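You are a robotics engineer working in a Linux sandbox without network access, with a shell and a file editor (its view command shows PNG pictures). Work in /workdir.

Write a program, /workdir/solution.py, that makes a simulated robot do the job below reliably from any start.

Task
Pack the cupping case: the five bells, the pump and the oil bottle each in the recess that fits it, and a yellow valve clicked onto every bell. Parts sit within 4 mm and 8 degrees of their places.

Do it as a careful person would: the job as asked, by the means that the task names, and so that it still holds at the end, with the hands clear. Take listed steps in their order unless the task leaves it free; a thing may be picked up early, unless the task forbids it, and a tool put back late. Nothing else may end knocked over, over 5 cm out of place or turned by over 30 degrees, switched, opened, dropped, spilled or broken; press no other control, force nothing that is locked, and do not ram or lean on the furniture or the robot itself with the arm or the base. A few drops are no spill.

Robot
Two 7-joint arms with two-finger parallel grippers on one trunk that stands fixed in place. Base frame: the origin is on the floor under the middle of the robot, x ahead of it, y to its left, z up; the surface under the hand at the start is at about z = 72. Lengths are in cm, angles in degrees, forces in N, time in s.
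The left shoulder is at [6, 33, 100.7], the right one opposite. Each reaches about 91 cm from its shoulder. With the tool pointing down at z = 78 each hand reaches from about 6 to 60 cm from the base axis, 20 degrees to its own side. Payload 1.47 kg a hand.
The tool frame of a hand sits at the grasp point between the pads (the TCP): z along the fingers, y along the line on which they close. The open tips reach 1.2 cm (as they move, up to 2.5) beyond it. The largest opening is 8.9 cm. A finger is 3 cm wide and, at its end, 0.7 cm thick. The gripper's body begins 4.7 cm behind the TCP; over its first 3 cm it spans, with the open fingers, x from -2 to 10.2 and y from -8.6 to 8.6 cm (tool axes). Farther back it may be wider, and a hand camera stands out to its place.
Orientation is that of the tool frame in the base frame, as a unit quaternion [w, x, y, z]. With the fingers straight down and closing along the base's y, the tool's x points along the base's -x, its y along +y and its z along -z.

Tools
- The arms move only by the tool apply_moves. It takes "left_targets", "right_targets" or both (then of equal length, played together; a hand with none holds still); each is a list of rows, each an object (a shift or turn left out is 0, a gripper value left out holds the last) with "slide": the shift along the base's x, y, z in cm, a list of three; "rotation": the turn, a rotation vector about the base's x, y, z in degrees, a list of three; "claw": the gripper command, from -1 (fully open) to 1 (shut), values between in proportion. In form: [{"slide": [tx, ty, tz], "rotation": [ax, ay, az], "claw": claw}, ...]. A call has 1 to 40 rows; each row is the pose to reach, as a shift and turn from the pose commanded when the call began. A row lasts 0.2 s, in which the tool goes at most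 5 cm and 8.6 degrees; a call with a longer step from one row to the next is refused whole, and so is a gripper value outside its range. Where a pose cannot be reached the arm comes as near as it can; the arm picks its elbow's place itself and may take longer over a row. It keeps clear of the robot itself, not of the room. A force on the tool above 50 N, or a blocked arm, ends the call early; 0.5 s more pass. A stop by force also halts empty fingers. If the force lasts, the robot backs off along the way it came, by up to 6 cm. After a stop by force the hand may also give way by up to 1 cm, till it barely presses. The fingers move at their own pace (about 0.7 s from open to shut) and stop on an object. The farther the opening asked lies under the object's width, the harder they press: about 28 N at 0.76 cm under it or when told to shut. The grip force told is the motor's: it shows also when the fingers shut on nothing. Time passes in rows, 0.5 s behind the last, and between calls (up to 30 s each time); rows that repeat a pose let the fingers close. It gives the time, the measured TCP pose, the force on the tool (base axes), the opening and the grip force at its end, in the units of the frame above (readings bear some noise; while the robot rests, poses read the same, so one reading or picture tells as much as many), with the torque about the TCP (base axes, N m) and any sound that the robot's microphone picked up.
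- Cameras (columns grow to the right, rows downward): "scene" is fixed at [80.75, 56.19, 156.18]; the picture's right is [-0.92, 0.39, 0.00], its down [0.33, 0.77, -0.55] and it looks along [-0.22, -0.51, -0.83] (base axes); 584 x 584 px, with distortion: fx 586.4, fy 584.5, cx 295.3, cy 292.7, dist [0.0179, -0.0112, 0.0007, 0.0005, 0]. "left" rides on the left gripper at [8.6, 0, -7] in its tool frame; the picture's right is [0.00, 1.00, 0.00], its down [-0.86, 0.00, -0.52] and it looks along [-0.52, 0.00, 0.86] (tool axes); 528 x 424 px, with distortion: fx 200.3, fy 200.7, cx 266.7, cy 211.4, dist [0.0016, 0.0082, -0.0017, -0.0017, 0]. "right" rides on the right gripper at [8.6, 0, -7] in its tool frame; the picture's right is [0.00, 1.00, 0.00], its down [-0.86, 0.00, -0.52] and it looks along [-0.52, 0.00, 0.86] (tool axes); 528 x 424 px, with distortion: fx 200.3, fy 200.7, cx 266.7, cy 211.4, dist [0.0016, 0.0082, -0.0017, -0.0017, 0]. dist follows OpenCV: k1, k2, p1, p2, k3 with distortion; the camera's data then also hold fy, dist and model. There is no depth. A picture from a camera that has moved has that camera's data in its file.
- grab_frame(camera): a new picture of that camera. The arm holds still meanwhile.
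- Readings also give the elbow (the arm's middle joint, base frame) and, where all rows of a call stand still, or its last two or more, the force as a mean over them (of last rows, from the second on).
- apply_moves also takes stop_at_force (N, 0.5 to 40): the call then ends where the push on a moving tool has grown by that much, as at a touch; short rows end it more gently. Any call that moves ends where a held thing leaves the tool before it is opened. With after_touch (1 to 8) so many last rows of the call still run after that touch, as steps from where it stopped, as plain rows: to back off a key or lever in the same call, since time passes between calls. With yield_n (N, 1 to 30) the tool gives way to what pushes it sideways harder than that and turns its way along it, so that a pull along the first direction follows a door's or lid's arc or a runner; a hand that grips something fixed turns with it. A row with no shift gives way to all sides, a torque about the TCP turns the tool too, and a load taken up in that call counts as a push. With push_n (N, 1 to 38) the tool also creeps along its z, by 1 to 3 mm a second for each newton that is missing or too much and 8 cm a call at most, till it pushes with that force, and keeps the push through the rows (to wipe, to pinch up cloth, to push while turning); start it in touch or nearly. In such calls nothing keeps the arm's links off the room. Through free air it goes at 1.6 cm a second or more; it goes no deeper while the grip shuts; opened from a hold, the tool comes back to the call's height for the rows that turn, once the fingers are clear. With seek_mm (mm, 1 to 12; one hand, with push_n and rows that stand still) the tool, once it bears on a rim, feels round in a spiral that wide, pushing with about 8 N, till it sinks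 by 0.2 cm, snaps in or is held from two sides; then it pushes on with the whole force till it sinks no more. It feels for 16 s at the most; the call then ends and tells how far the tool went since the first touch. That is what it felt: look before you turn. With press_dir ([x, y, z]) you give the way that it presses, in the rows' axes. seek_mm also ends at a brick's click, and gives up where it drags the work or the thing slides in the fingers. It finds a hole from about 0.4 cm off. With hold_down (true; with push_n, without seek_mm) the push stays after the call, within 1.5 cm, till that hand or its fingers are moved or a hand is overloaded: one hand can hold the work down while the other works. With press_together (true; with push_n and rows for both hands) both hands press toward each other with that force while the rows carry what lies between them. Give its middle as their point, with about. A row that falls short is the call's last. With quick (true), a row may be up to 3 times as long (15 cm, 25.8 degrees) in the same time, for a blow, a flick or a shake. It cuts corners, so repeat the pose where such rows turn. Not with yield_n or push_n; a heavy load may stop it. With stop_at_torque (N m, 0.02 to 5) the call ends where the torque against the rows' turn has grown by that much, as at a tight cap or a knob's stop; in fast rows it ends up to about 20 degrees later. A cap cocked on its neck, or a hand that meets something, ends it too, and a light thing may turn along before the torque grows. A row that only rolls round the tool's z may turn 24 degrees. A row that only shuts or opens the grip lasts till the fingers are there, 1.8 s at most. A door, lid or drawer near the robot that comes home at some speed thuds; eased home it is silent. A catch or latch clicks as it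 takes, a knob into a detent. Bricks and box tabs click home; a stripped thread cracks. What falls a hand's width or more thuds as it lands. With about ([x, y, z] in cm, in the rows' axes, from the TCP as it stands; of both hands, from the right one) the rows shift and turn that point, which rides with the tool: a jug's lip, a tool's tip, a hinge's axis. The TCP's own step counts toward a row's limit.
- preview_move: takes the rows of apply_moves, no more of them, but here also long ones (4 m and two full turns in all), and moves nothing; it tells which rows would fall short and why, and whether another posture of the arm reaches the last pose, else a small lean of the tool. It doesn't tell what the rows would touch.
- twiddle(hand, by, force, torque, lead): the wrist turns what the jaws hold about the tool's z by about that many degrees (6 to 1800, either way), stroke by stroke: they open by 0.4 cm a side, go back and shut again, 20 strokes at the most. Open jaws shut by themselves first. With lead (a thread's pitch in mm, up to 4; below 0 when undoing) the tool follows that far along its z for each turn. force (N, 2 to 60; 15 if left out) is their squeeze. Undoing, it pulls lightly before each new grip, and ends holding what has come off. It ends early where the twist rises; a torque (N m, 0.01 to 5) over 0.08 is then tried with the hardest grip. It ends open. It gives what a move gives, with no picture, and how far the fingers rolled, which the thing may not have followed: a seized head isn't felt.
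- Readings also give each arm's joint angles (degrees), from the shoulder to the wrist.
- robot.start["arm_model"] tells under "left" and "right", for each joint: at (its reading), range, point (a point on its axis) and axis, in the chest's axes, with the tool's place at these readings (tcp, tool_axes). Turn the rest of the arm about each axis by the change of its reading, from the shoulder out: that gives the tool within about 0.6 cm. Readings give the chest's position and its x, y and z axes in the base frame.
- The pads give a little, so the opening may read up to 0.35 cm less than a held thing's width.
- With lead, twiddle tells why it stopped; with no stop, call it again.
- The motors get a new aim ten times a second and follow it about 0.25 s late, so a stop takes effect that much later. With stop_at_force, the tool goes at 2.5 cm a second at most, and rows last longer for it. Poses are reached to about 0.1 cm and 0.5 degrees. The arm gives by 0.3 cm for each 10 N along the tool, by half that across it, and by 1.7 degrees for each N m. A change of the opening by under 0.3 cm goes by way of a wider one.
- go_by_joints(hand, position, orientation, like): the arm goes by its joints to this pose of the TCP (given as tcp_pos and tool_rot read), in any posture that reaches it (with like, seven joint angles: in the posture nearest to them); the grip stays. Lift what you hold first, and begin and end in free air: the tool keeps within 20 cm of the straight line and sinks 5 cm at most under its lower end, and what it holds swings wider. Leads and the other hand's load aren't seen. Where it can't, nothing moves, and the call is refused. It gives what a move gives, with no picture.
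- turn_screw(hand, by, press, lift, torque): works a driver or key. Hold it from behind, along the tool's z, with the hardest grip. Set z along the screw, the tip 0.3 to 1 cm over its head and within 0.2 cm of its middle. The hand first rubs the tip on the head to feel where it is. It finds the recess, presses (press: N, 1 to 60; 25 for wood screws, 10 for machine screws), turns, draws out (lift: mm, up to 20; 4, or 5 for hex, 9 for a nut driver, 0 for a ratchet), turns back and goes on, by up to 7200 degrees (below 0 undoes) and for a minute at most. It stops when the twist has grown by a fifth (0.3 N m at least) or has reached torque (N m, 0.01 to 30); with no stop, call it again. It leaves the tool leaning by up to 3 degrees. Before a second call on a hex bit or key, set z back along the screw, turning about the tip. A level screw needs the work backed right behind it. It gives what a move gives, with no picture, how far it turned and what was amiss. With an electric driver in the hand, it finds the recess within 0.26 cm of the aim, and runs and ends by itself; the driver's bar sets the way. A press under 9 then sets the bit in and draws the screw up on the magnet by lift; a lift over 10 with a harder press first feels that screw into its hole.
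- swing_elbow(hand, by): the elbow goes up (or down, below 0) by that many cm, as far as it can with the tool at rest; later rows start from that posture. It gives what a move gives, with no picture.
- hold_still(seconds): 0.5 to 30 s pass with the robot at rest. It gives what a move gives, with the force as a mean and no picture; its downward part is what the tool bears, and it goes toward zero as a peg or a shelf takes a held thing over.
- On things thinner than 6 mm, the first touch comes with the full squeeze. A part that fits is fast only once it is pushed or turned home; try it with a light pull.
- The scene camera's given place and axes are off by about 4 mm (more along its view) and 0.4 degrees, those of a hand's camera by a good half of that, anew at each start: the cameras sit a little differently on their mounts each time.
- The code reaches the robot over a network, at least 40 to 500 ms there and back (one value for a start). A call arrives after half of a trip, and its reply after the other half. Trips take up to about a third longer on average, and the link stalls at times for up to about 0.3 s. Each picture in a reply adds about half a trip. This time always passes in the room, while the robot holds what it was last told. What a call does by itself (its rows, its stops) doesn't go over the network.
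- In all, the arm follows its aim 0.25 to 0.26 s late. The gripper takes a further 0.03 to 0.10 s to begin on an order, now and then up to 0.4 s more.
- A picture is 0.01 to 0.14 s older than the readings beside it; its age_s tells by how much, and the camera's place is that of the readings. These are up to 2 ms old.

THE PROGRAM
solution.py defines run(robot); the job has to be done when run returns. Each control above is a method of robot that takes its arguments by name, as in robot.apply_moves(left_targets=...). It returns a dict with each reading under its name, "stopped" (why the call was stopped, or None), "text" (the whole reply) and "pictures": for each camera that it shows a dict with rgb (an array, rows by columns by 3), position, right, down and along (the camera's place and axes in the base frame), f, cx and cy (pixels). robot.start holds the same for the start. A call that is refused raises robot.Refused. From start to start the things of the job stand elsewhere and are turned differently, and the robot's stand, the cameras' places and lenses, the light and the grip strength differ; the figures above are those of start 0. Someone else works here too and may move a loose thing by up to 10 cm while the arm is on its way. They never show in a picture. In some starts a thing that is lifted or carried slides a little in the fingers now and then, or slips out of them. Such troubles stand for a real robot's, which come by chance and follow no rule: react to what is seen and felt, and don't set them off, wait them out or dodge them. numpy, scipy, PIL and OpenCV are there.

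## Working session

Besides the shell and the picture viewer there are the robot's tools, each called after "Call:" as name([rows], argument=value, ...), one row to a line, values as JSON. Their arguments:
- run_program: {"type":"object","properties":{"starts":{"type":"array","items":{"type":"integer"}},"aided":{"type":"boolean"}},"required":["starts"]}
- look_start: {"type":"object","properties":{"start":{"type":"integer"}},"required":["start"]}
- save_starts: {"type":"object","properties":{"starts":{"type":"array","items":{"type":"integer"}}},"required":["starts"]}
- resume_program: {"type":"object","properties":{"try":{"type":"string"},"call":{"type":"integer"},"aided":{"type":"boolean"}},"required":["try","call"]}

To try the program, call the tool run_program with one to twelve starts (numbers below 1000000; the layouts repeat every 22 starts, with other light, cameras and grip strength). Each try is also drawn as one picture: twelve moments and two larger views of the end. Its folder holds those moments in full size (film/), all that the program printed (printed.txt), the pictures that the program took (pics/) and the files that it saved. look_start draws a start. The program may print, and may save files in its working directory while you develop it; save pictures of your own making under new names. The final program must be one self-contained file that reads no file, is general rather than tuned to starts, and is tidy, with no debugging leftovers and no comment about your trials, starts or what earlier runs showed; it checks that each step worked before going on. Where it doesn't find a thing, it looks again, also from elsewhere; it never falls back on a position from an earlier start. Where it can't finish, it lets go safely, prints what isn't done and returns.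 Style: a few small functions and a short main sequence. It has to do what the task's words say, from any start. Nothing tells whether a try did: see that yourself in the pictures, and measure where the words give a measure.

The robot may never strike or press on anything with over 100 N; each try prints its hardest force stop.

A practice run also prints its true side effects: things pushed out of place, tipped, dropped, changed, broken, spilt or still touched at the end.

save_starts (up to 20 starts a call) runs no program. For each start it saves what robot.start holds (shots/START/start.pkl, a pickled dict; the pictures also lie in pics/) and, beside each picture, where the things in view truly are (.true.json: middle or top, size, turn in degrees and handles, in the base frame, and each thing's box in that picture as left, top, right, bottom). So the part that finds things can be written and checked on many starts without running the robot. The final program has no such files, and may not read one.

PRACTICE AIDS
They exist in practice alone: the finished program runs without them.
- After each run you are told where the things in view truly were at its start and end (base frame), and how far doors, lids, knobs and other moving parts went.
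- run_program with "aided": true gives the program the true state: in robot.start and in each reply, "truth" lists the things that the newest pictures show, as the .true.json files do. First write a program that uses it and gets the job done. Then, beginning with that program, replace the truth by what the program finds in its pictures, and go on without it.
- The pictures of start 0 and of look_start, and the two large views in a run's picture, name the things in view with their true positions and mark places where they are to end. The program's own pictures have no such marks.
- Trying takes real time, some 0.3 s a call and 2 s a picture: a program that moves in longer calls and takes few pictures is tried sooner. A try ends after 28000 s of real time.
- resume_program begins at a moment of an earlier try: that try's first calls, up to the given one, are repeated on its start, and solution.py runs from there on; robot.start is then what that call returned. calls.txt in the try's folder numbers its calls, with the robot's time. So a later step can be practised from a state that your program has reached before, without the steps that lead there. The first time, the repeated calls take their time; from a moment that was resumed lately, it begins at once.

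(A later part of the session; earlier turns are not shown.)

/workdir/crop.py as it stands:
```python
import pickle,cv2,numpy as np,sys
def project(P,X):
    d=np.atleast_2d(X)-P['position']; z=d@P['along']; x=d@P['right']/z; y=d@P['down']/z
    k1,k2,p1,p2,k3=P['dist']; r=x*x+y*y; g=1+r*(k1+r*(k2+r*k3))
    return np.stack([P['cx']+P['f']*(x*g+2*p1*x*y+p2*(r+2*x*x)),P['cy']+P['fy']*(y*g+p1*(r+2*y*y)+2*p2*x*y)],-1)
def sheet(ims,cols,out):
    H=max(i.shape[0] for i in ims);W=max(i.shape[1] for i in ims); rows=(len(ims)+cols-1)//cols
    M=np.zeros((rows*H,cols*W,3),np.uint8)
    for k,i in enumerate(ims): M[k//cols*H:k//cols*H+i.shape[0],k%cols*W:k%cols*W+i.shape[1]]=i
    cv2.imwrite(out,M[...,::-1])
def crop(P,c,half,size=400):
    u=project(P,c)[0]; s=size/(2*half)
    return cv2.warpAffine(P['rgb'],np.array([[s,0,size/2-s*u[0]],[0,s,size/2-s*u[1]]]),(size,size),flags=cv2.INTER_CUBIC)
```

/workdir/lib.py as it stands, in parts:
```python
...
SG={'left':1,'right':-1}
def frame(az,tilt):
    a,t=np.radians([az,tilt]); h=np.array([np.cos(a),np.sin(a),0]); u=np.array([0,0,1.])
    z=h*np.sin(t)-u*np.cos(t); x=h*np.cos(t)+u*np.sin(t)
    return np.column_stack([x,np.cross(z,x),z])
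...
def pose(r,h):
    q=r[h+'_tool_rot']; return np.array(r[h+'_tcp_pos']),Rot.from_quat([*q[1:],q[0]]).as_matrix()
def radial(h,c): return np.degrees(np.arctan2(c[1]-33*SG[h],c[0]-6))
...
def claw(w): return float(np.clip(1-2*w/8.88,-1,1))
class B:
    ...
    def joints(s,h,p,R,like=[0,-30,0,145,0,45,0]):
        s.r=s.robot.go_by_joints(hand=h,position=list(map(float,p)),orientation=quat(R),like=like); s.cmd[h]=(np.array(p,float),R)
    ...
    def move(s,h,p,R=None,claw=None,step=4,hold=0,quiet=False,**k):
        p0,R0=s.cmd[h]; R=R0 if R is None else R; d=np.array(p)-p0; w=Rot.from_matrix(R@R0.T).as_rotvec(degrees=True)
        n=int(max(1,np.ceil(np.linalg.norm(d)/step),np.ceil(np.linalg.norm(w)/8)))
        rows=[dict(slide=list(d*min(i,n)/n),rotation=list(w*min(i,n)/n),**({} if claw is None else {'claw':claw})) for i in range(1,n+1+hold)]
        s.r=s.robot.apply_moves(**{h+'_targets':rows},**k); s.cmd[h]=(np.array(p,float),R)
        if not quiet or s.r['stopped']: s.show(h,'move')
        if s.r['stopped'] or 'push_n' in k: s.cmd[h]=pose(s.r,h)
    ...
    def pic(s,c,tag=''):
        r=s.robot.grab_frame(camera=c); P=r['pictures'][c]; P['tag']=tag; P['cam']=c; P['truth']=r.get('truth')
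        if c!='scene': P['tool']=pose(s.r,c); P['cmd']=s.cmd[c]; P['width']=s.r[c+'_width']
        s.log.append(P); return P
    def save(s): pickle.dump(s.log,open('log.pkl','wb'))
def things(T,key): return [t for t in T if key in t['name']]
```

View /workdir/v/m1.png

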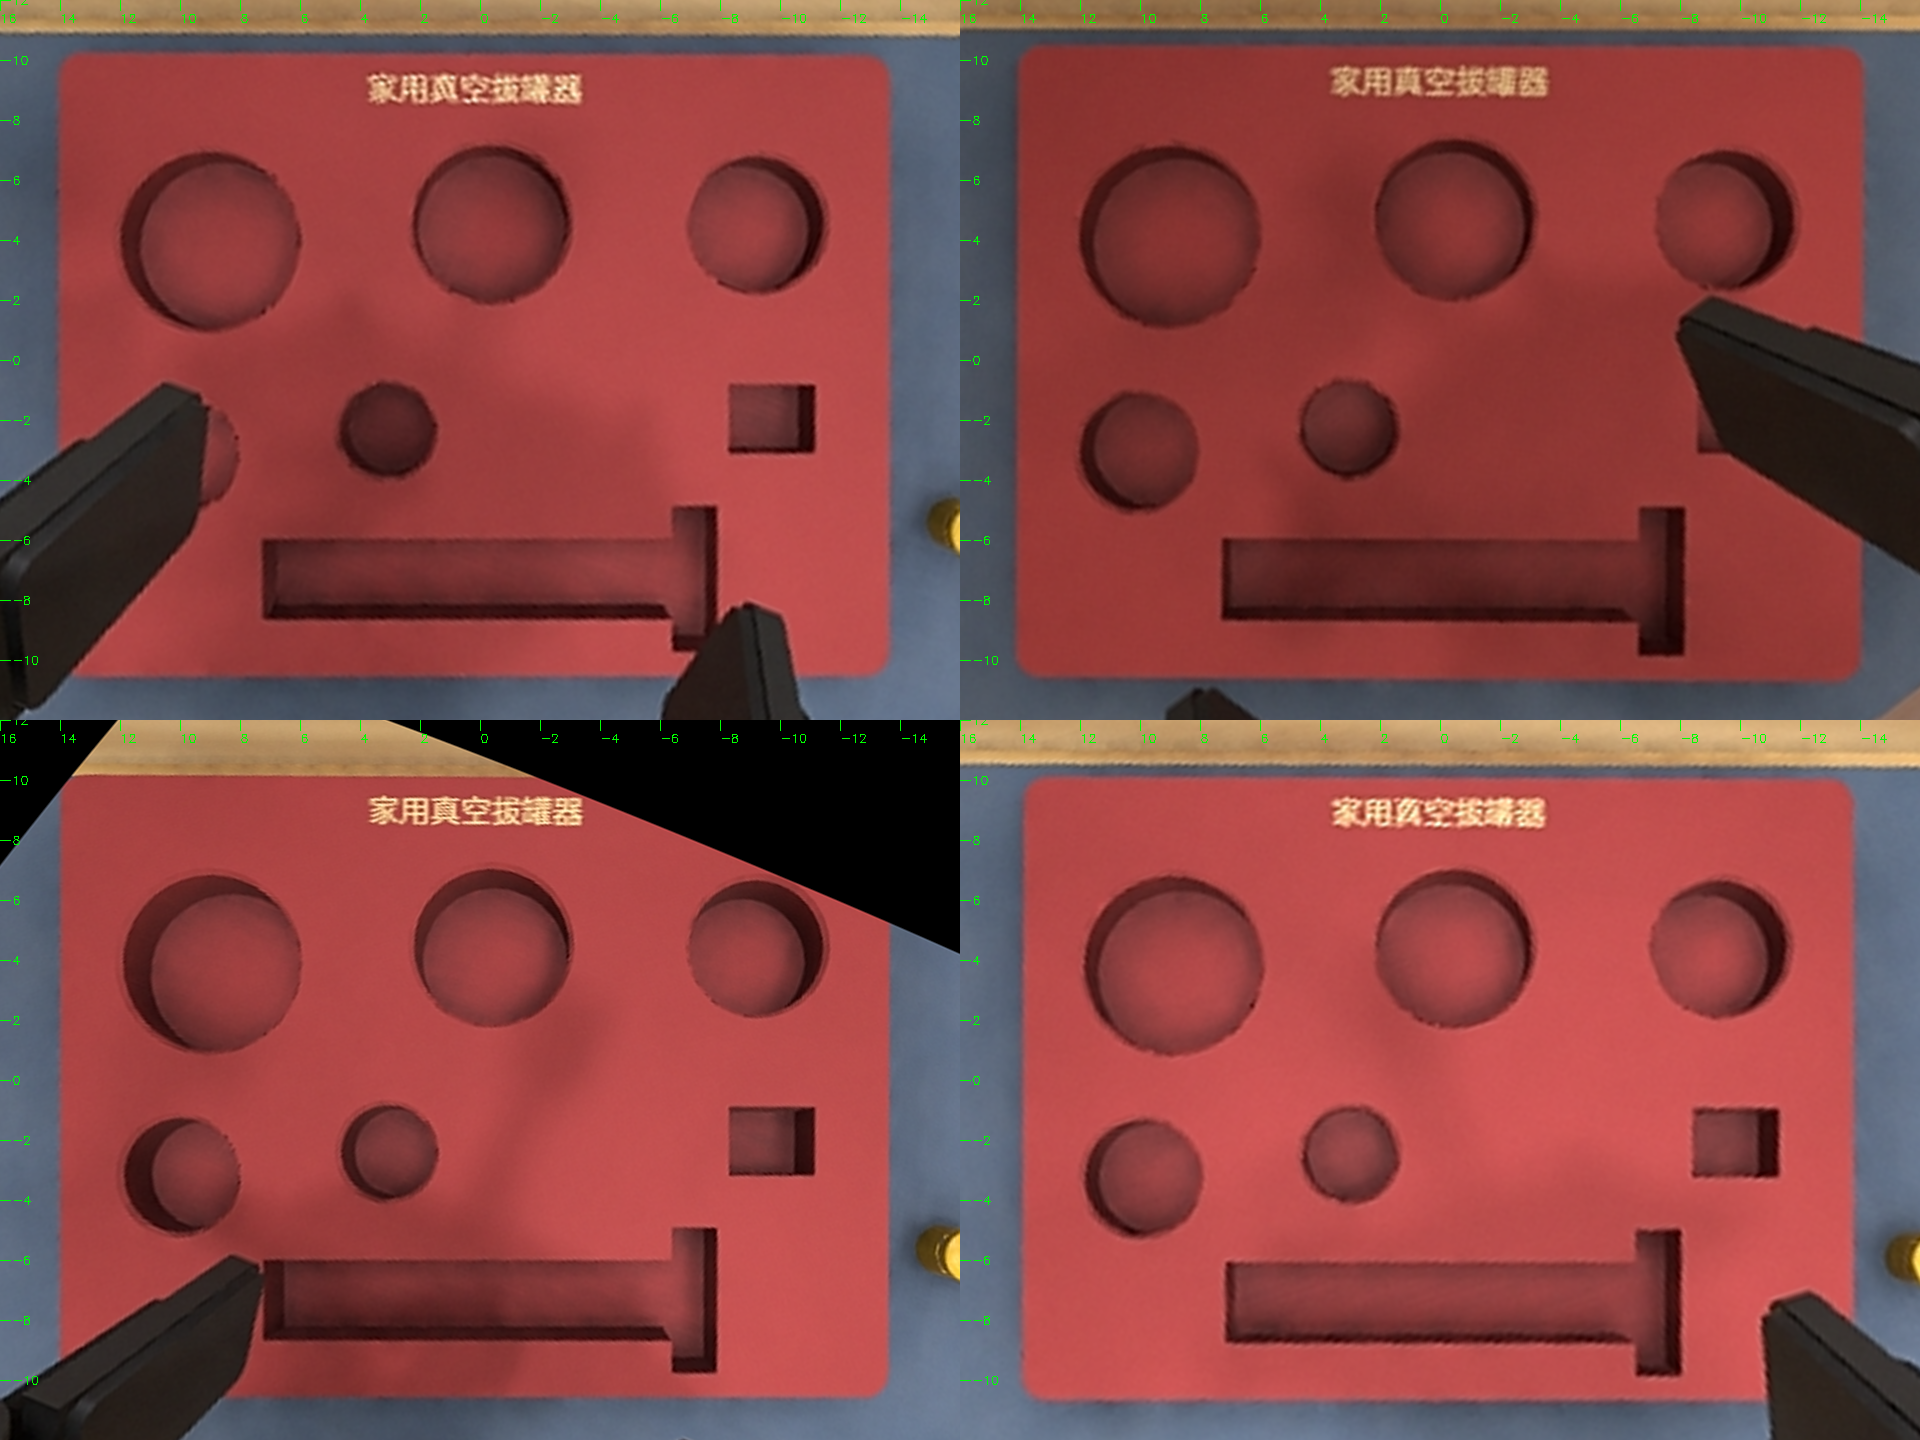

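```bash
cd /workdir; python3 -c "
from crop import *
import json
ims=[]
s=12
for k in range(22):
    S=pickle.load(open(f'shots/{k}/start.pkl','rb')); T=json.load(open(f'shots/{k}/pics/000_scene.true.json'))['things']
    c=([t['centre'] for t in T if 'case' in t['name']]+[[67.5,1,0]])[0]
    gy,gx=np.meshgrid(c[1]+16-np.arange(32*s)/s,c[0]+12-np.arange(24*s)/s)
    X=np.stack([gx,gy,gx*0+75.5],-1).reshape(-1,3)
    P=S['pictures']['scene']; u=project(P,X).astype(np.float32).reshape(*gx.shape,2)
    im=cv2.remap(P['rgb'],u,None,cv2.INTER_CUBIC)
    for x,y,r in [(4.1,9.05,3),(4.6,-.45,2.65),(4.6,-9.4,2.3),(-3.05,10,1.95),(-2.25,3.05,1.6),(-1.9,-9.85,1)]:
        cv2.circle(im,(int((16-y)*s),int((12-x)*s)),int(r*s),(0,255,0))
    cv2.putText(im,str(k),(3,14),0,.5,(255,255,255)); ims.append(im)
sheet(ims,5,'v/m1.png')"
```

```text
(no output)
```

View /workdir/v/m1.png

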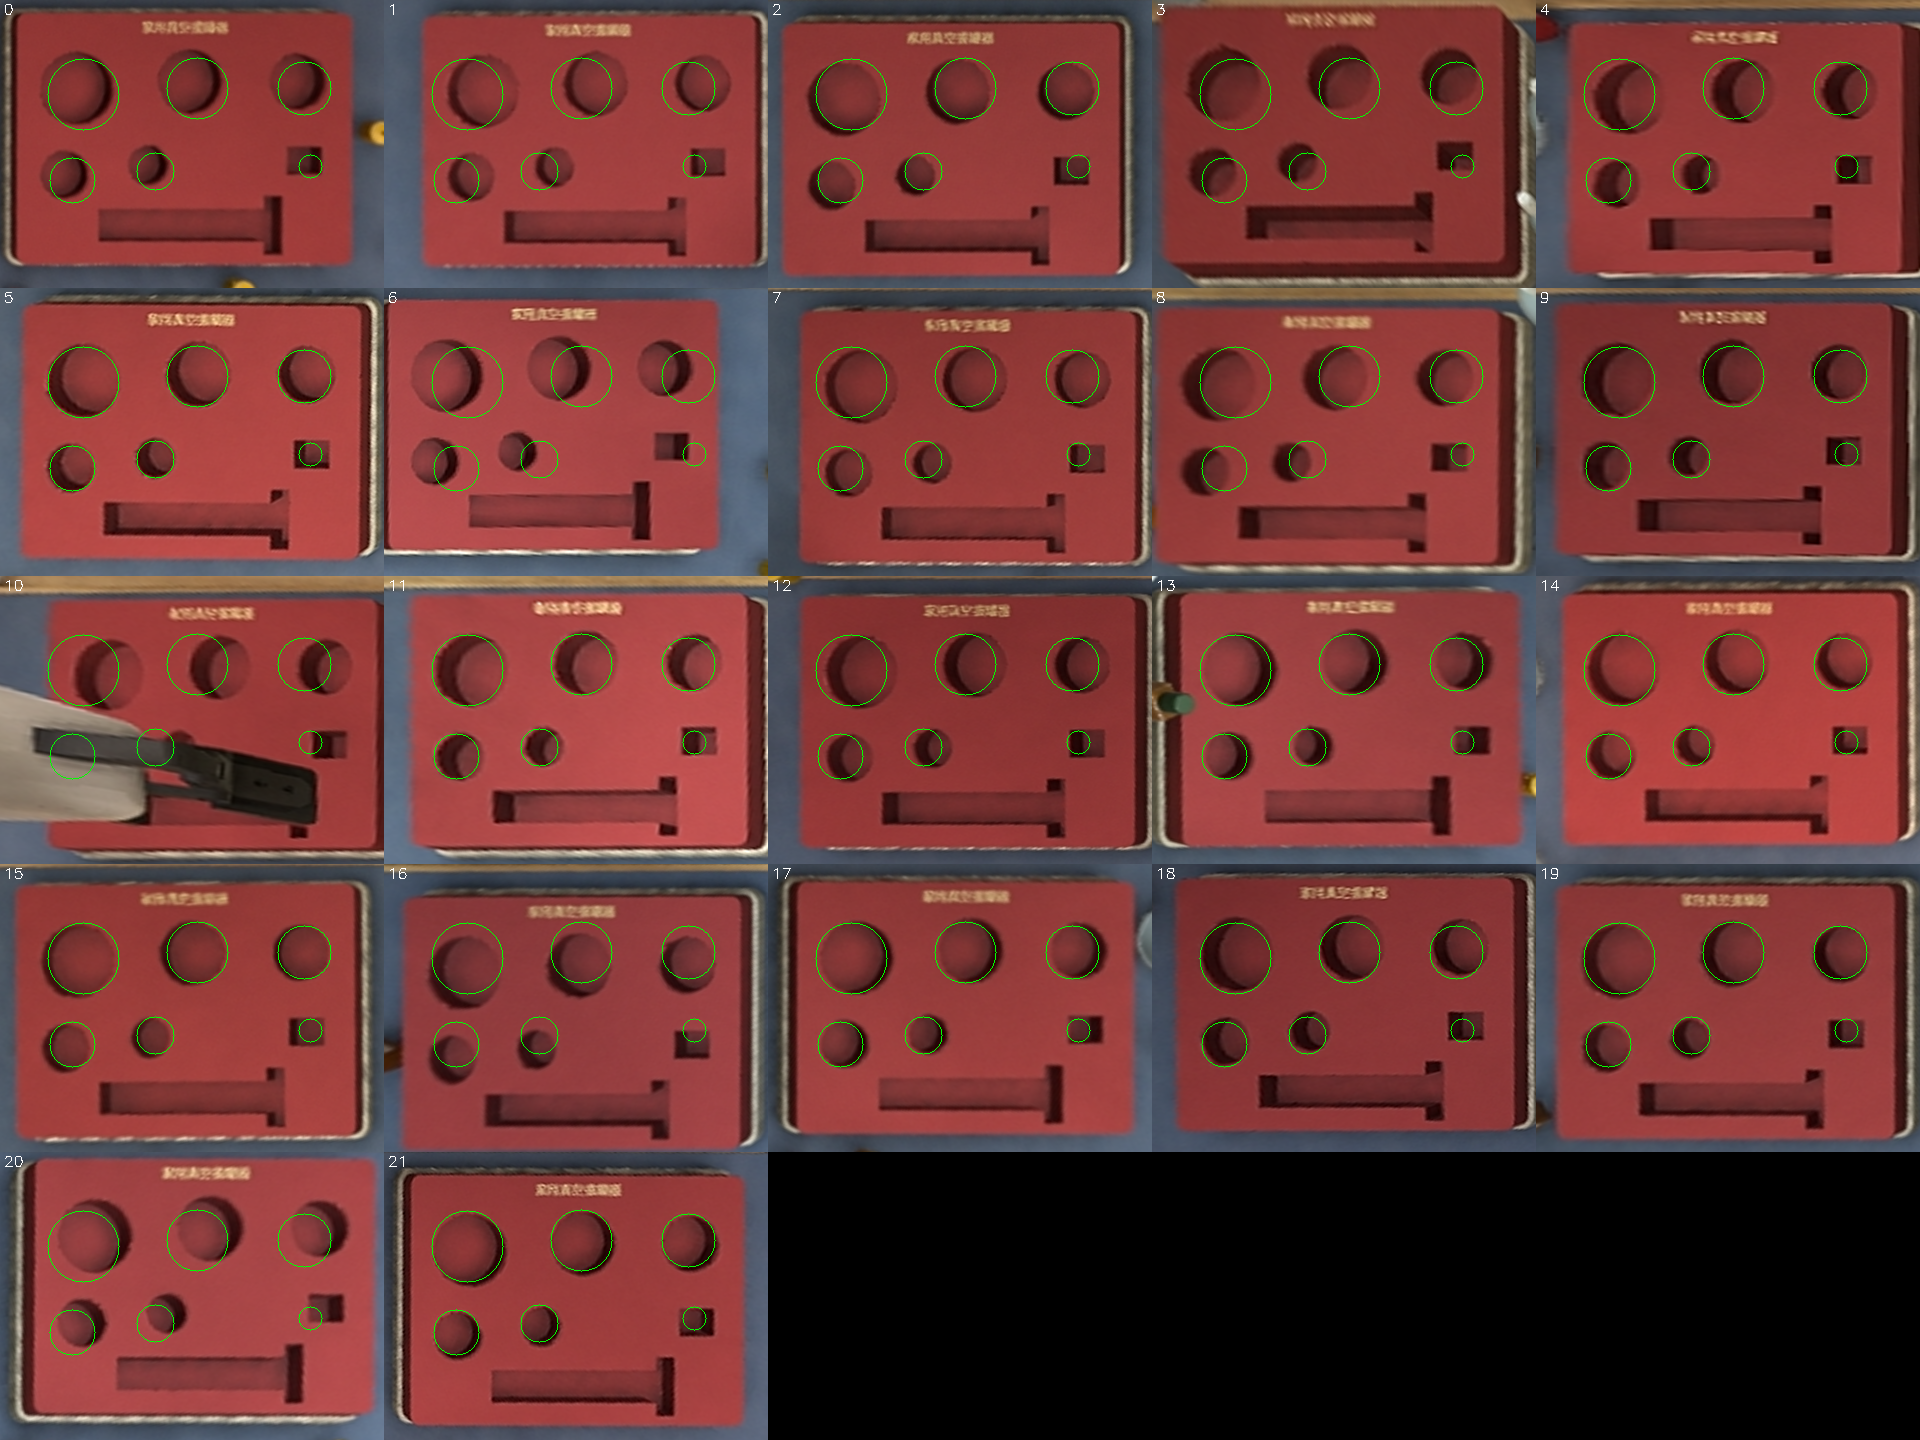

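```bash
cd /workdir; cat > ba.py <<'E'
from crop import *
from scipy.optimize import least_squares
from scipy.spatial.transform import Rotation as Rot
from scipy.ndimage import map_coordinates, gaussian_filter1d
np.set_printoptions(precision=3,suppress=True,linewidth=160)
L=pickle.load(open(sys.argv[1],'rb')); L=[P for P in L if P['tag']=='case']
c0=[t['centre'] for P in L for t in P['truth'] if 'case' in t['name']][0]
G0=np.array([4.1,9.05,3.03, 4.6,-.45,2.68, 4.6,-9.4,2.33, -3.05,10,1.98, -2.25,3.05,1.63, -1.9,-9.85,1.15,1.45, -7.3,7.3,-6.6,-8.05,1.35,2.4, 10.5,14])
def model(G):
    P=[];N=[]
    for x,y,r in G[:15].reshape(5,3):
        a=np.linspace(0,2*np.pi,32,endpoint=False); n=np.c_[np.cos(a),np.sin(a)]; P.append([x,y]+r*n); N.append(-n)
    def seg(a,b,n,k):
        t=np.linspace(.15,.85,k)[:,None]; P.append(np.array(a)*(1-t)+np.array(b)*t); N.append(np.tile(n,(k,1)))
    x,y,a,b=G[15:19]
    for s in (1,-1): seg([x+s*a,y-b],[x+s*a,y+b],[-s,0],5); seg([x-a,y+s*b],[x+a,y+s*b],[0,-s],5)
    x,y0,y1,y2,a,b=G[19:25]
    for s in (1,-1): seg([x+s*a,y0],[x+s*a,y1],[-s,0],16); seg([x+s*b,y1],[x+s*b,y2],[-s,0],3); seg([x+s*(a+.2),y1],[x+s*(b-.2),y1],[0,-1],2)
    seg([x-a,y0],[x+a,y0],[0,-1],5); seg([x-b,y2],[x+b,y2],[0,1],8)
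    a,b=G[25:27]
    for s in (1,-1): seg([s*a,-b],[s*a,b],[s,0],24); seg([-a,s*b],[a,s*b],[0,s],20)
    return np.concatenate(P),np.concatenate(N)
def cam(P,m):
    A=np.c_[P['right'],P['down'],P['along']]; Q=dict(P); Q['position']=P['position']+A@m[:3]; A=A@Rot.from_rotvec(m[3:6],degrees=True).as_matrix()
    Q['right'],Q['down'],Q['along']=A.T; return Q
def world(p,c):
    a=np.radians(c[3]); return np.c_[p@np.array([[np.cos(a),np.sin(a)],[-np.sin(a),np.cos(a)]])+c[:2],np.full(len(p),c[2])]
def unpack(v): return v[:4],{'left':v[4:10],'right':v[10:16]},v[16:]
v=np.r_[c0[0],c0[1],75.5,0,np.zeros(12),G0]
mode=sys.argv[2]
for it,rng in enumerate([.6,.4,.25,.2,.2]):
    c,M,G=unpack(v); p,n=model(G); obs=[]
    for P in L:
        Q=cam(P,M[P['cam']]); im=P['rgb'].astype(float); ch=im[...,0]-im[...,1]
        u=project(Q,world(p,c)); d=project(Q,world(p+.01*n,c))-u; t=project(Q,world(p+.01*n[:,::-1]*[1,-1],c))-u
        nn=t[:,::-1]*[1,-1]; nn/=np.linalg.norm(nn,axis=1)[:,None]; sc=(nn*d).sum(1); nn*=np.sign(sc)[:,None]
        K=max(2,rng*np.median(abs(sc))*100); s=np.arange(-K-1,K+1.01,.25)
        S=u[:,None]+s[None,:,None]*nn[:,None]
        f=lambda ch:map_coordinates(ch,[S[...,1],S[...,0]],order=1)
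        pr=f(ch); red=(pr[:,0]>.4*f(im[...,0])[:,0])&(pr[:,0]>40)
        if mode=='R': pr[:-88]=f(im[...,0])[:-88]
        g=-gaussian_filter1d(pr,3,axis=1,order=1,mode='nearest')*4
        k=g.argmax(1); ok=(k>1)&(k<len(s)-2)&(g.max(1)>3)&red&(u>5).all(1)&(u<[523,419]).all(1)&(f(im[...,0]).min(1)>25)
        k=k.clip(1,len(s)-2); i=np.arange(len(k)); a,b_,cc=g[i,k-1],g[i,k],g[i,k+1]
        off=s[k]+.25*.5*(a-cc)/(a-2*b_+cc-1e-9)
        obs.append((ok,(u+off[:,None]*nn)[ok],nn[ok]))
    def res(v,split=False):
        c,M,G=unpack(v); X=world(model(G)[0],c)
        r=[((project(cam(P,M[P['cam']]),X[ok])-u)*nn).sum(1) for P,(ok,u,nn) in zip(L,obs)]
        return r if split else np.concatenate(r)
    v=least_squares(res,v,loss='cauchy',f_scale=.4).x
    print(len(res(v)),np.median(abs(res(v))))
c,M,G=unpack(v); print(c,M); print(G[:15].reshape(5,3)); print(G[15:])
print([round(float(np.median(abs(r))),2) for r in res(v,True)])
for P in L[:3]+L[10:13]:
    p,R=P['tool']; print(R.T@(P['position']-p), (R.T@np.c_[P['right'],P['down'],P['along']]).T.ravel())
E
python3 ba.py runs/005_start1/log.pkl RG; python3 ba.py runs/005_start1/log.pkl R | head -14
```

```text
5192 0.22171864647424236
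5252 0.21592038243260067
5277 0.2185928655026742
5277 0.21727372567595324
5277 0.21734565420835514
[67.506 10.97  75.348 -0.016] {'left': array([ 0.023, -0.183, -0.172,  0.102,  0.264,  0.015]), 'right': array([ 0.196,  0.024,  0.205,  0.079, -0.152, -0.256])}
[[ 4.152  8.95   3.011]
 [ 4.747 -0.509  2.663]
 [ 4.756 -9.474  2.316]
 [-3.012  9.951  1.968]
 [-2.221  2.977  1.621]]
[ -1.813 -10.04    1.169   1.461  -7.219   7.179  -6.659  -8.186   1.367   2.463  10.523  14.035]
[0.18, 0.11, 0.19, 0.21, 0.66, 0.55, 0.21, 0.23, 0.2, 0.16, 0.15, 0.12, 0.19, 0.29, 0.38, 0.23, 0.19, 0.28, 0.38, 0.26]
[ 8.55  -0.031 -7.03 ] [ 0.001  1.    -0.001 -0.856  0.    -0.517 -0.517  0.001  0.856]
[ 8.546 -0.006 -7.047] [-0.001  1.     0.    -0.857 -0.001 -0.515 -0.515 -0.001  0.857]
[ 8.546 -0.019 -6.982] [-0.001  1.     0.    -0.857 -0.001 -0.515 -0.515 -0.001  0.857]
[ 8.465 -0.008 -7.043] [ 0.     1.    -0.001 -0.856 -0.    -0.517 -0.517  0.001  0.856]
[ 8.487  0.053 -7.037] [-0.     1.    -0.001 -0.856 -0.001 -0.516 -0.516  0.001  0.856]
[ 8.508  0.039 -7.   ] [ 0.001  1.    -0.001 -0.856  0.001 -0.518 -0.518  0.001  0.856]
5192 0.23115338331329816
5256 0.22959268288141124
5280 0.22926811080330756
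5283 0.22950451284705423
5283 0.22944355383091725
[67.501 10.966 75.359 -0.013] {'left': array([ 0.031, -0.181, -0.177,  0.103,  0.261,  0.014]), 'right': array([ 0.193,  0.029,  0.203,  0.078, -0.149, -0.256])}
[[ 4.15   8.939  3.015]
 [ 4.731 -0.503  2.668]
 [ 4.754 -9.459  2.309]
 [-3.011  9.935  1.969]
 [-2.217  2.972  1.618]]
[ -1.813 -10.036   1.17    1.463  -7.218   7.178  -6.649  -8.186   1.367   2.464  10.519  14.031]
[0.19, 0.14, 0.22, 0.18, 0.77, 0.55, 0.23, 0.21, 0.24, 0.17, 0.16, 0.12, 0.2, 0.34, 0.35, 0.2, 0.25, 0.31, 0.4, 0.24]
[ 8.55  -0.031 -7.03 ] [ 0.001  1.    -0.001 -0.856  0.    -0.517 -0.517  0.001  0.856]
```

```bash
cd /workdir; cat >> ba.py <<'E'
X=world(model(G)[0],c)
for P,(ok,u,nn) in zip(L,obs):
    Q=cam(P,M[P['cam']])
    f=lambda d:((project(Q,world(model(G)[0],c+d))[ok]-u)*nn).sum(1)
    s=least_squares(f,np.zeros(4),loss='cauchy',f_scale=.4)
    f6=lambda d:((project(cam(Q,d),X[ok])-u)*nn).sum(1)
    s6=least_squares(f6,np.zeros(6),loss='cauchy',f_scale=.4)
    print(P['cam'],s.x,round(np.median(abs(s.fun)),2),s6.x,round(np.median(abs(s6.fun)),2))
E
python3 ba.py runs/005_start1/log.pkl RG | tail -20
```

```text
left [ 0.026  0.015  0.007 -0.041] 0.12 [-0.066 -0.002 -0.008 -0.032  0.14  -0.029] 0.12
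left [ 0.006  0.012  0.011 -0.093] 0.08 [-0.02  -0.008  0.008 -0.017  0.069 -0.09 ] 0.08
left [-0.007  0.012 -0.027 -0.068] 0.13 [-0.03  -0.01  -0.038 -0.011  0.108 -0.031] 0.12
left [-0.001 -0.013 -0.014 -0.118] 0.19 [-0.027  0.029 -0.005  0.088  0.096 -0.085] 0.18
left [0.038 0.008 0.059 0.105] 0.29 [ 0.049  0.116  0.004  0.246 -0.243 -0.148] 0.2
left [ 0.026  0.093  0.031 -0.083] 0.27 [-0.036 -0.133 -0.034 -0.072  0.123 -0.029] 0.22
left [-0.003  0.009  0.014 -0.045] 0.18 [ 0.084  0.044 -0.034  0.144 -0.203  0.004] 0.15
left [ 0.005 -0.004 -0.033 -0.112] 0.16 [ 0.025  0.011 -0.018  0.062 -0.12  -0.086] 0.16
left [ 0.031  0.008 -0.001 -0.038] 0.09 [ 0.036  0.036 -0.001  0.002 -0.064 -0.053] 0.09
left [ 0.008  0.017 -0.031 -0.055] 0.1 [ 0.009  0.043 -0.03   0.112  0.013 -0.036] 0.11
right [-0.019  0.03   0.028  0.031] 0.13 [0.012 0.005 0.033 0.006 0.034 0.032] 0.13
right [ 0.013 -0.003  0.022  0.029] 0.08 [-0.009  0.03   0.022  0.05  -0.001  0.028] 0.08
right [0.012 0.008 0.01  0.092] 0.16 [ 0.042  0.035  0.002  0.072 -0.128  0.052] 0.12
right [-0.009 -0.023 -0.003  0.094] 0.17 [ 0.02   0.06  -0.014  0.268 -0.119  0.024] 0.14
right [-0.038 -0.012  0.029  0.171] 0.25 [ 0.003  0.103 -0.03   0.303  0.061  0.084] 0.21
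right [-0.021 -0.018 -0.036  0.029] 0.21 [ 0.045  0.091  0.031  0.355 -0.233 -0.087] 0.18
right [-0.02   0.006  0.007  0.004] 0.15 [ 0.046 -0.016 -0.002 -0.015 -0.082  0.011] 0.16
right [-0.019 -0.024  0.011  0.038] 0.22 [-0.057  0.02  -0.005  0.128  0.126  0.011] 0.2
right [-0.064  0.023  0.009  0.091] 0.12 [0.039 0.072 0.02  0.143 0.062 0.065] 0.12
right [ 0.018 -0.042  0.     0.032] 0.09 [-0.041  0.001 -0.003 -0.039 -0.01   0.03 ] 0.1
```

```bash
cd /workdir; cat >> lib.py <<'E'
REC={'largest':(4.15,8.93),'large c':(4.73,-.5),'medium':(4.75,-9.45),'small c':(-3,9.92),'smallest':(-2.21,2.97),'bottle':(-1.81,-10.02),'pump':(-7.2,-.5)}
def exact(b,h,p,R=None,n=2,**k):
    p=np.array(p,float); b.move(h,p,R,hold=1,**k); R=b.cmd[h][1]
    for i in range(n):
        e=p-pose(b.r,h)[0]
        if np.linalg.norm(e)<.04: break
        b.move(h,b.cmd[h][0]+e,quiet=True,hold=1); print('   corr',e,'->',p-pose(b.r,h)[0])
def up(z): return np.array([0,0,z*1.])
def truth(b,h,key):
    P=b.pic(h,key); print('TRUTH',[(t['name'][:9],t['centre'],t['yaw'],t['tilt']) for t in things(P['truth'],key)])
def rel(b,h,d,**k): b.move(h,b.cmd[h][0]+d,**k)
def grip(b,h,w): b.move(h,b.cmd[h][0],claw=claw(w))
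E
cat > solution.py <<'E'
import sys; sys.path.insert(0,'/workdir')
from lib import *
def run(robot):
    b=B(robot); T=robot.start['truth']
    for h in SG: b.joints(h,[45,SG[h]*33,100],frame(0,20))
    case=np.array(things(T,'case')[0]['centre'])
    h='right'
    for key,vi in (('small c',2),('largest',4)):
        c=np.array(things(T,key)[0]['centre']); tilt=30
        R=frame(radial(h,c),tilt); g=c.copy(); g[2]=72.9+4.9
        b.move(h,g+up(8),R); exact(b,h,g); b.pic(h,'pre'); grip(b,h,0); b.pic(h,'held')
        rel(b,h,up(8)); truth(b,h,key)
        t=case+[*REC[key],0]; t[2]=75.4+4.9+.5; R=frame(radial(h,t),tilt)
        b.move(h,t+up(5),R); exact(b,h,t); truth(b,h,key)
        rel(b,h,up(-3),step=.3,stop_at_force=5); truth(b,h,key)
        b.move(h,b.cmd[h][0],claw=-1); rel(b,h,up(8)); truth(b,h,key)
        c=np.array(things(T,'valve')[vi]['centre']); R=frame(radial(h,c),tilt); g=c.copy(); g[2]=72.9+3.1
        b.move(h,g+up(10),R,claw=claw(4)); exact(b,h,g); b.pic(h,'pre'); grip(b,h,0); b.pic(h,'held')
        rel(b,h,up(12)); truth(b,h,'valve')
        t[2]=74+6.4+3.1+.3; R=frame(radial(h,t),tilt)
        b.move(h,t+up(3),R); exact(b,h,t); truth(b,h,'valve')
        rel(b,h,up(-3),step=.2,stop_at_force=4); truth(b,h,'valve')
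        for k in range(8):
            rel(b,h,up(-.15),hold=2)
            if abs(b.r[h+'_ft_force'][2])>25: break
        truth(b,h,'valve')
        b.move(h,b.cmd[h][0],claw=claw(4)); rel(b,h,up(8),claw=-1); truth(b,h,'valve')
    b.save()
E
```

```text
(no output)
```

Call:
run_program(starts=[1], aided=true)

```text
start 1: the program ran to its end; ended at 124 s after 96 calls; force stops 1, the hardest at 50 N; side effects: none; picture: runs/006_start1/film.png
truly, at the start (base frame, cm): largest cupping bell middle [64.2, -15.5, 76.1], turned -9.0 degrees; large cupping bell middle [83.2, 34.0, 75.6], turned -89.0 degrees; medium cupping bell middle [73.9, 46.6, 74.2], turned 22.0 degrees; small cupping bell middle [53.5, -12.1, 76.1], turned -13.0 degrees; smallest cupping bell middle [42.1, -5.1, 73.4], turned -88.0 degrees; cupping pump middle [41.7, 27.2, 73.7], turned 18.0 degrees; mugwort oil bottle middle [41.8, 2.2, 73.3], turned -44.0 degrees; cupping valve middle [41.7, 14.6, 73.2], turned -17.0 degrees; cupping valve middle [50.2, 6.3, 74.1], turned 85.0 degrees; cupping valve middle [47.2, -13.6, 74.1], turned -64.0 degrees; cupping valve middle [44.5, 19.8, 72.9], turned -87.0 degrees; cupping valve middle [61.6, -6.7, 74.1], turned 117.0 degrees; green t-shirt middle [58.9, -31.0, 74.6]; cupping work board middle [63.5, 11.0, 72.4], turned -90.0 degrees; cupping case middle [67.5, 11.0, 74.2], turned -90.0 degrees; folded child's t-shirt middle [84.0, -33.9, 75.1], turned -89.0 degrees
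truly, at the end (base frame, cm): largest cupping bell middle [71.8, 20.1, 77.3], turned 9.0 degrees; large cupping bell middle [83.2, 34.0, 75.6], turned -89.0 degrees; medium cupping bell middle [73.9, 46.6, 74.2], turned 22.0 degrees; small cupping bell middle [64.5, 21.0, 77.3], turned 5.0 degrees; smallest cupping bell middle [42.1, -5.1, 73.4], turned -88.0 degrees; cupping pump middle [41.7, 27.2, 73.7], turned 18.0 degrees; mugwort oil bottle middle [41.8, 2.2, 73.3], turned -44.0 degrees; cupping valve middle [41.7, 14.6, 73.2], turned -17.0 degrees; cupping valve middle [50.2, 6.3, 74.1], turned 85.0 degrees; cupping valve middle [64.5, 21.0, 80.7], turned -46.0 degrees; cupping valve middle [44.5, 19.8, 72.9], turned -87.0 degrees; cupping valve middle [71.6, 19.7, 81.4], turned 175.0 degrees; cupping case middle [67.5, 11.0, 74.2], turned -90.0 degrees; cupping work board middle [63.5, 11.0, 72.4], turned -90.0 degrees; spare pegs drawer middle [97.7, 14.6, 102.4], slid to 0.0 (shut 0.0, open 9.0); rubber bands drawer middle [97.7, 5.4, 102.4], slid to 0.0 (shut 0.0, open 9.0)
truly, parts that move: spare pegs drawer slides from 0 (shut) to 90 (open) mm: 0 at the start, 0 to 0 on the way, 0 at the end; rubber bands drawer slides from 0 (shut) to 90 (open) mm: 0 at the start, 0 to 0 on the way, 0 at the end
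0.45] [0.07 0.14 0.04] F [-0.2, -0.5, 4.9] w 1.9 27.9 None [38 77  5 28 -6 45  2] ["right joints allow a turn about the tool's z of: [180.0, -180.0]", 'stops so far: 1, the hardest at 50 N']
move right 115.0 [71.49 19.57 83.49] err [0.05 0.04 0.59] [ 0.13  0.05 -0.08] F [-1.4, -1.2, 6.2] w 1.9 28.4 None [38 79  4 25 -6 46  2] ["right joints allow a turn about the tool's z of: [180.0, -180.0]", 'stops so far: 1, the hardest at 50 N']
move right 116.3 [71.52 19.61 83.48] err [0.08 0.08 0.73] [ 0.32 -0.15 -0.03] F [-0.6, 0.0, 6.9] w 1.9 28.0 None [38 79  4 24 -6 46  2] ["right joints allow a turn about the tool's z of: [180.0, -180.0]", 'stops so far: 1, the hardest at 50 N']
move right 117.6 [71.54 19.61 83.47] err [0.1  0.08 0.87] [ 0.42 -0.12 -0.  ] F [-0.7, 0.3, 7.9] w 1.9 28.7 None [38 79  5 25 -6 46  2] ["right joints allow a turn about the tool's z of: [180.0, -180.0]", 'stops so far: 1, the hardest at 50 N']
move right 118.9 [71.57 19.61 83.47] err [0.13 0.08 1.02] [ 0.46 -0.22 -0.01] F [-2.3, -0.5, 10.1] w 1.9 28.2 None [38 78  5 26 -6 45  2] ["right joints allow a turn about the tool's z of: [170.0, -180.0]", 'stops so far: 1, the hardest at 50 N']
move right 120.4 [71.59 19.64 83.47] err [0.15 0.11 1.17] [ 0.57 -0.45 -0.1 ] F [1.3, -1.4, 9.7] w 1.9 28.0 None [38 82  5 19 -6 48  1] ["right joints allow a turn about the tool's z of: [170.0, -170.0]", 'stops so far: 1, the hardest at 50 N']
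TRUTH [('cupping v', [41.7, 14.6, 73.2], -17.0, 0), ('cupping v', [50.2, 6.3, 74.1], 85.0, 0), ('cupping v', [64.5, 21.0, 80.7], -46.0, 0), ('cupping v', [44.5, 19.8, 72.9], -87.0, 90), ('cupping v', [71.7, 19.7, 81.7], 130.0, 2)]
move right 122.7 [71.56 19.68 83.45] err [0.12 0.15 1.15] [ 0.5  -0.33 -0.02] F [0.9, 0.1, 0.1] w 4.01 0.2 None [38 82  5 18 -6 48  2] ["right joints allow a turn about the tool's z of: [0.0, 0.0]", 'stops so far: 1, the hardest at 50 N']
move right 124.0 [71.22 19.54 87.18] err [-0.22  0.01 -3.12] [ 0.06  0.26 -0.06] F [-0.2, 0.2, 0.8] w 8.89 0.1 None [38 76  4 24 -5 50  2] ['right hand out of reach, approached as far as the arm can: row 2 (row 2: the arm is stretched; short by 2.9 cm and 0.0 degrees)', "right joints allow a turn about the tool's z of: [180.0, -180.0]", 'stops so far: 1, the hardest at 50 N']
TRUTH [('cupping v', [41.7, 14.6, 73.2], -17.0, 0), ('cupping v', [50.2, 6.3, 74.1], 85.0, 0), ('cupping v', [64.5, 21.0, 80.7], -46.0, 0), ('cupping v', [44.5, 19.8, 72.9], -87.0, 90), ('cupping v', [71.6, 19.7, 81.4], 175.0, 21)]
```

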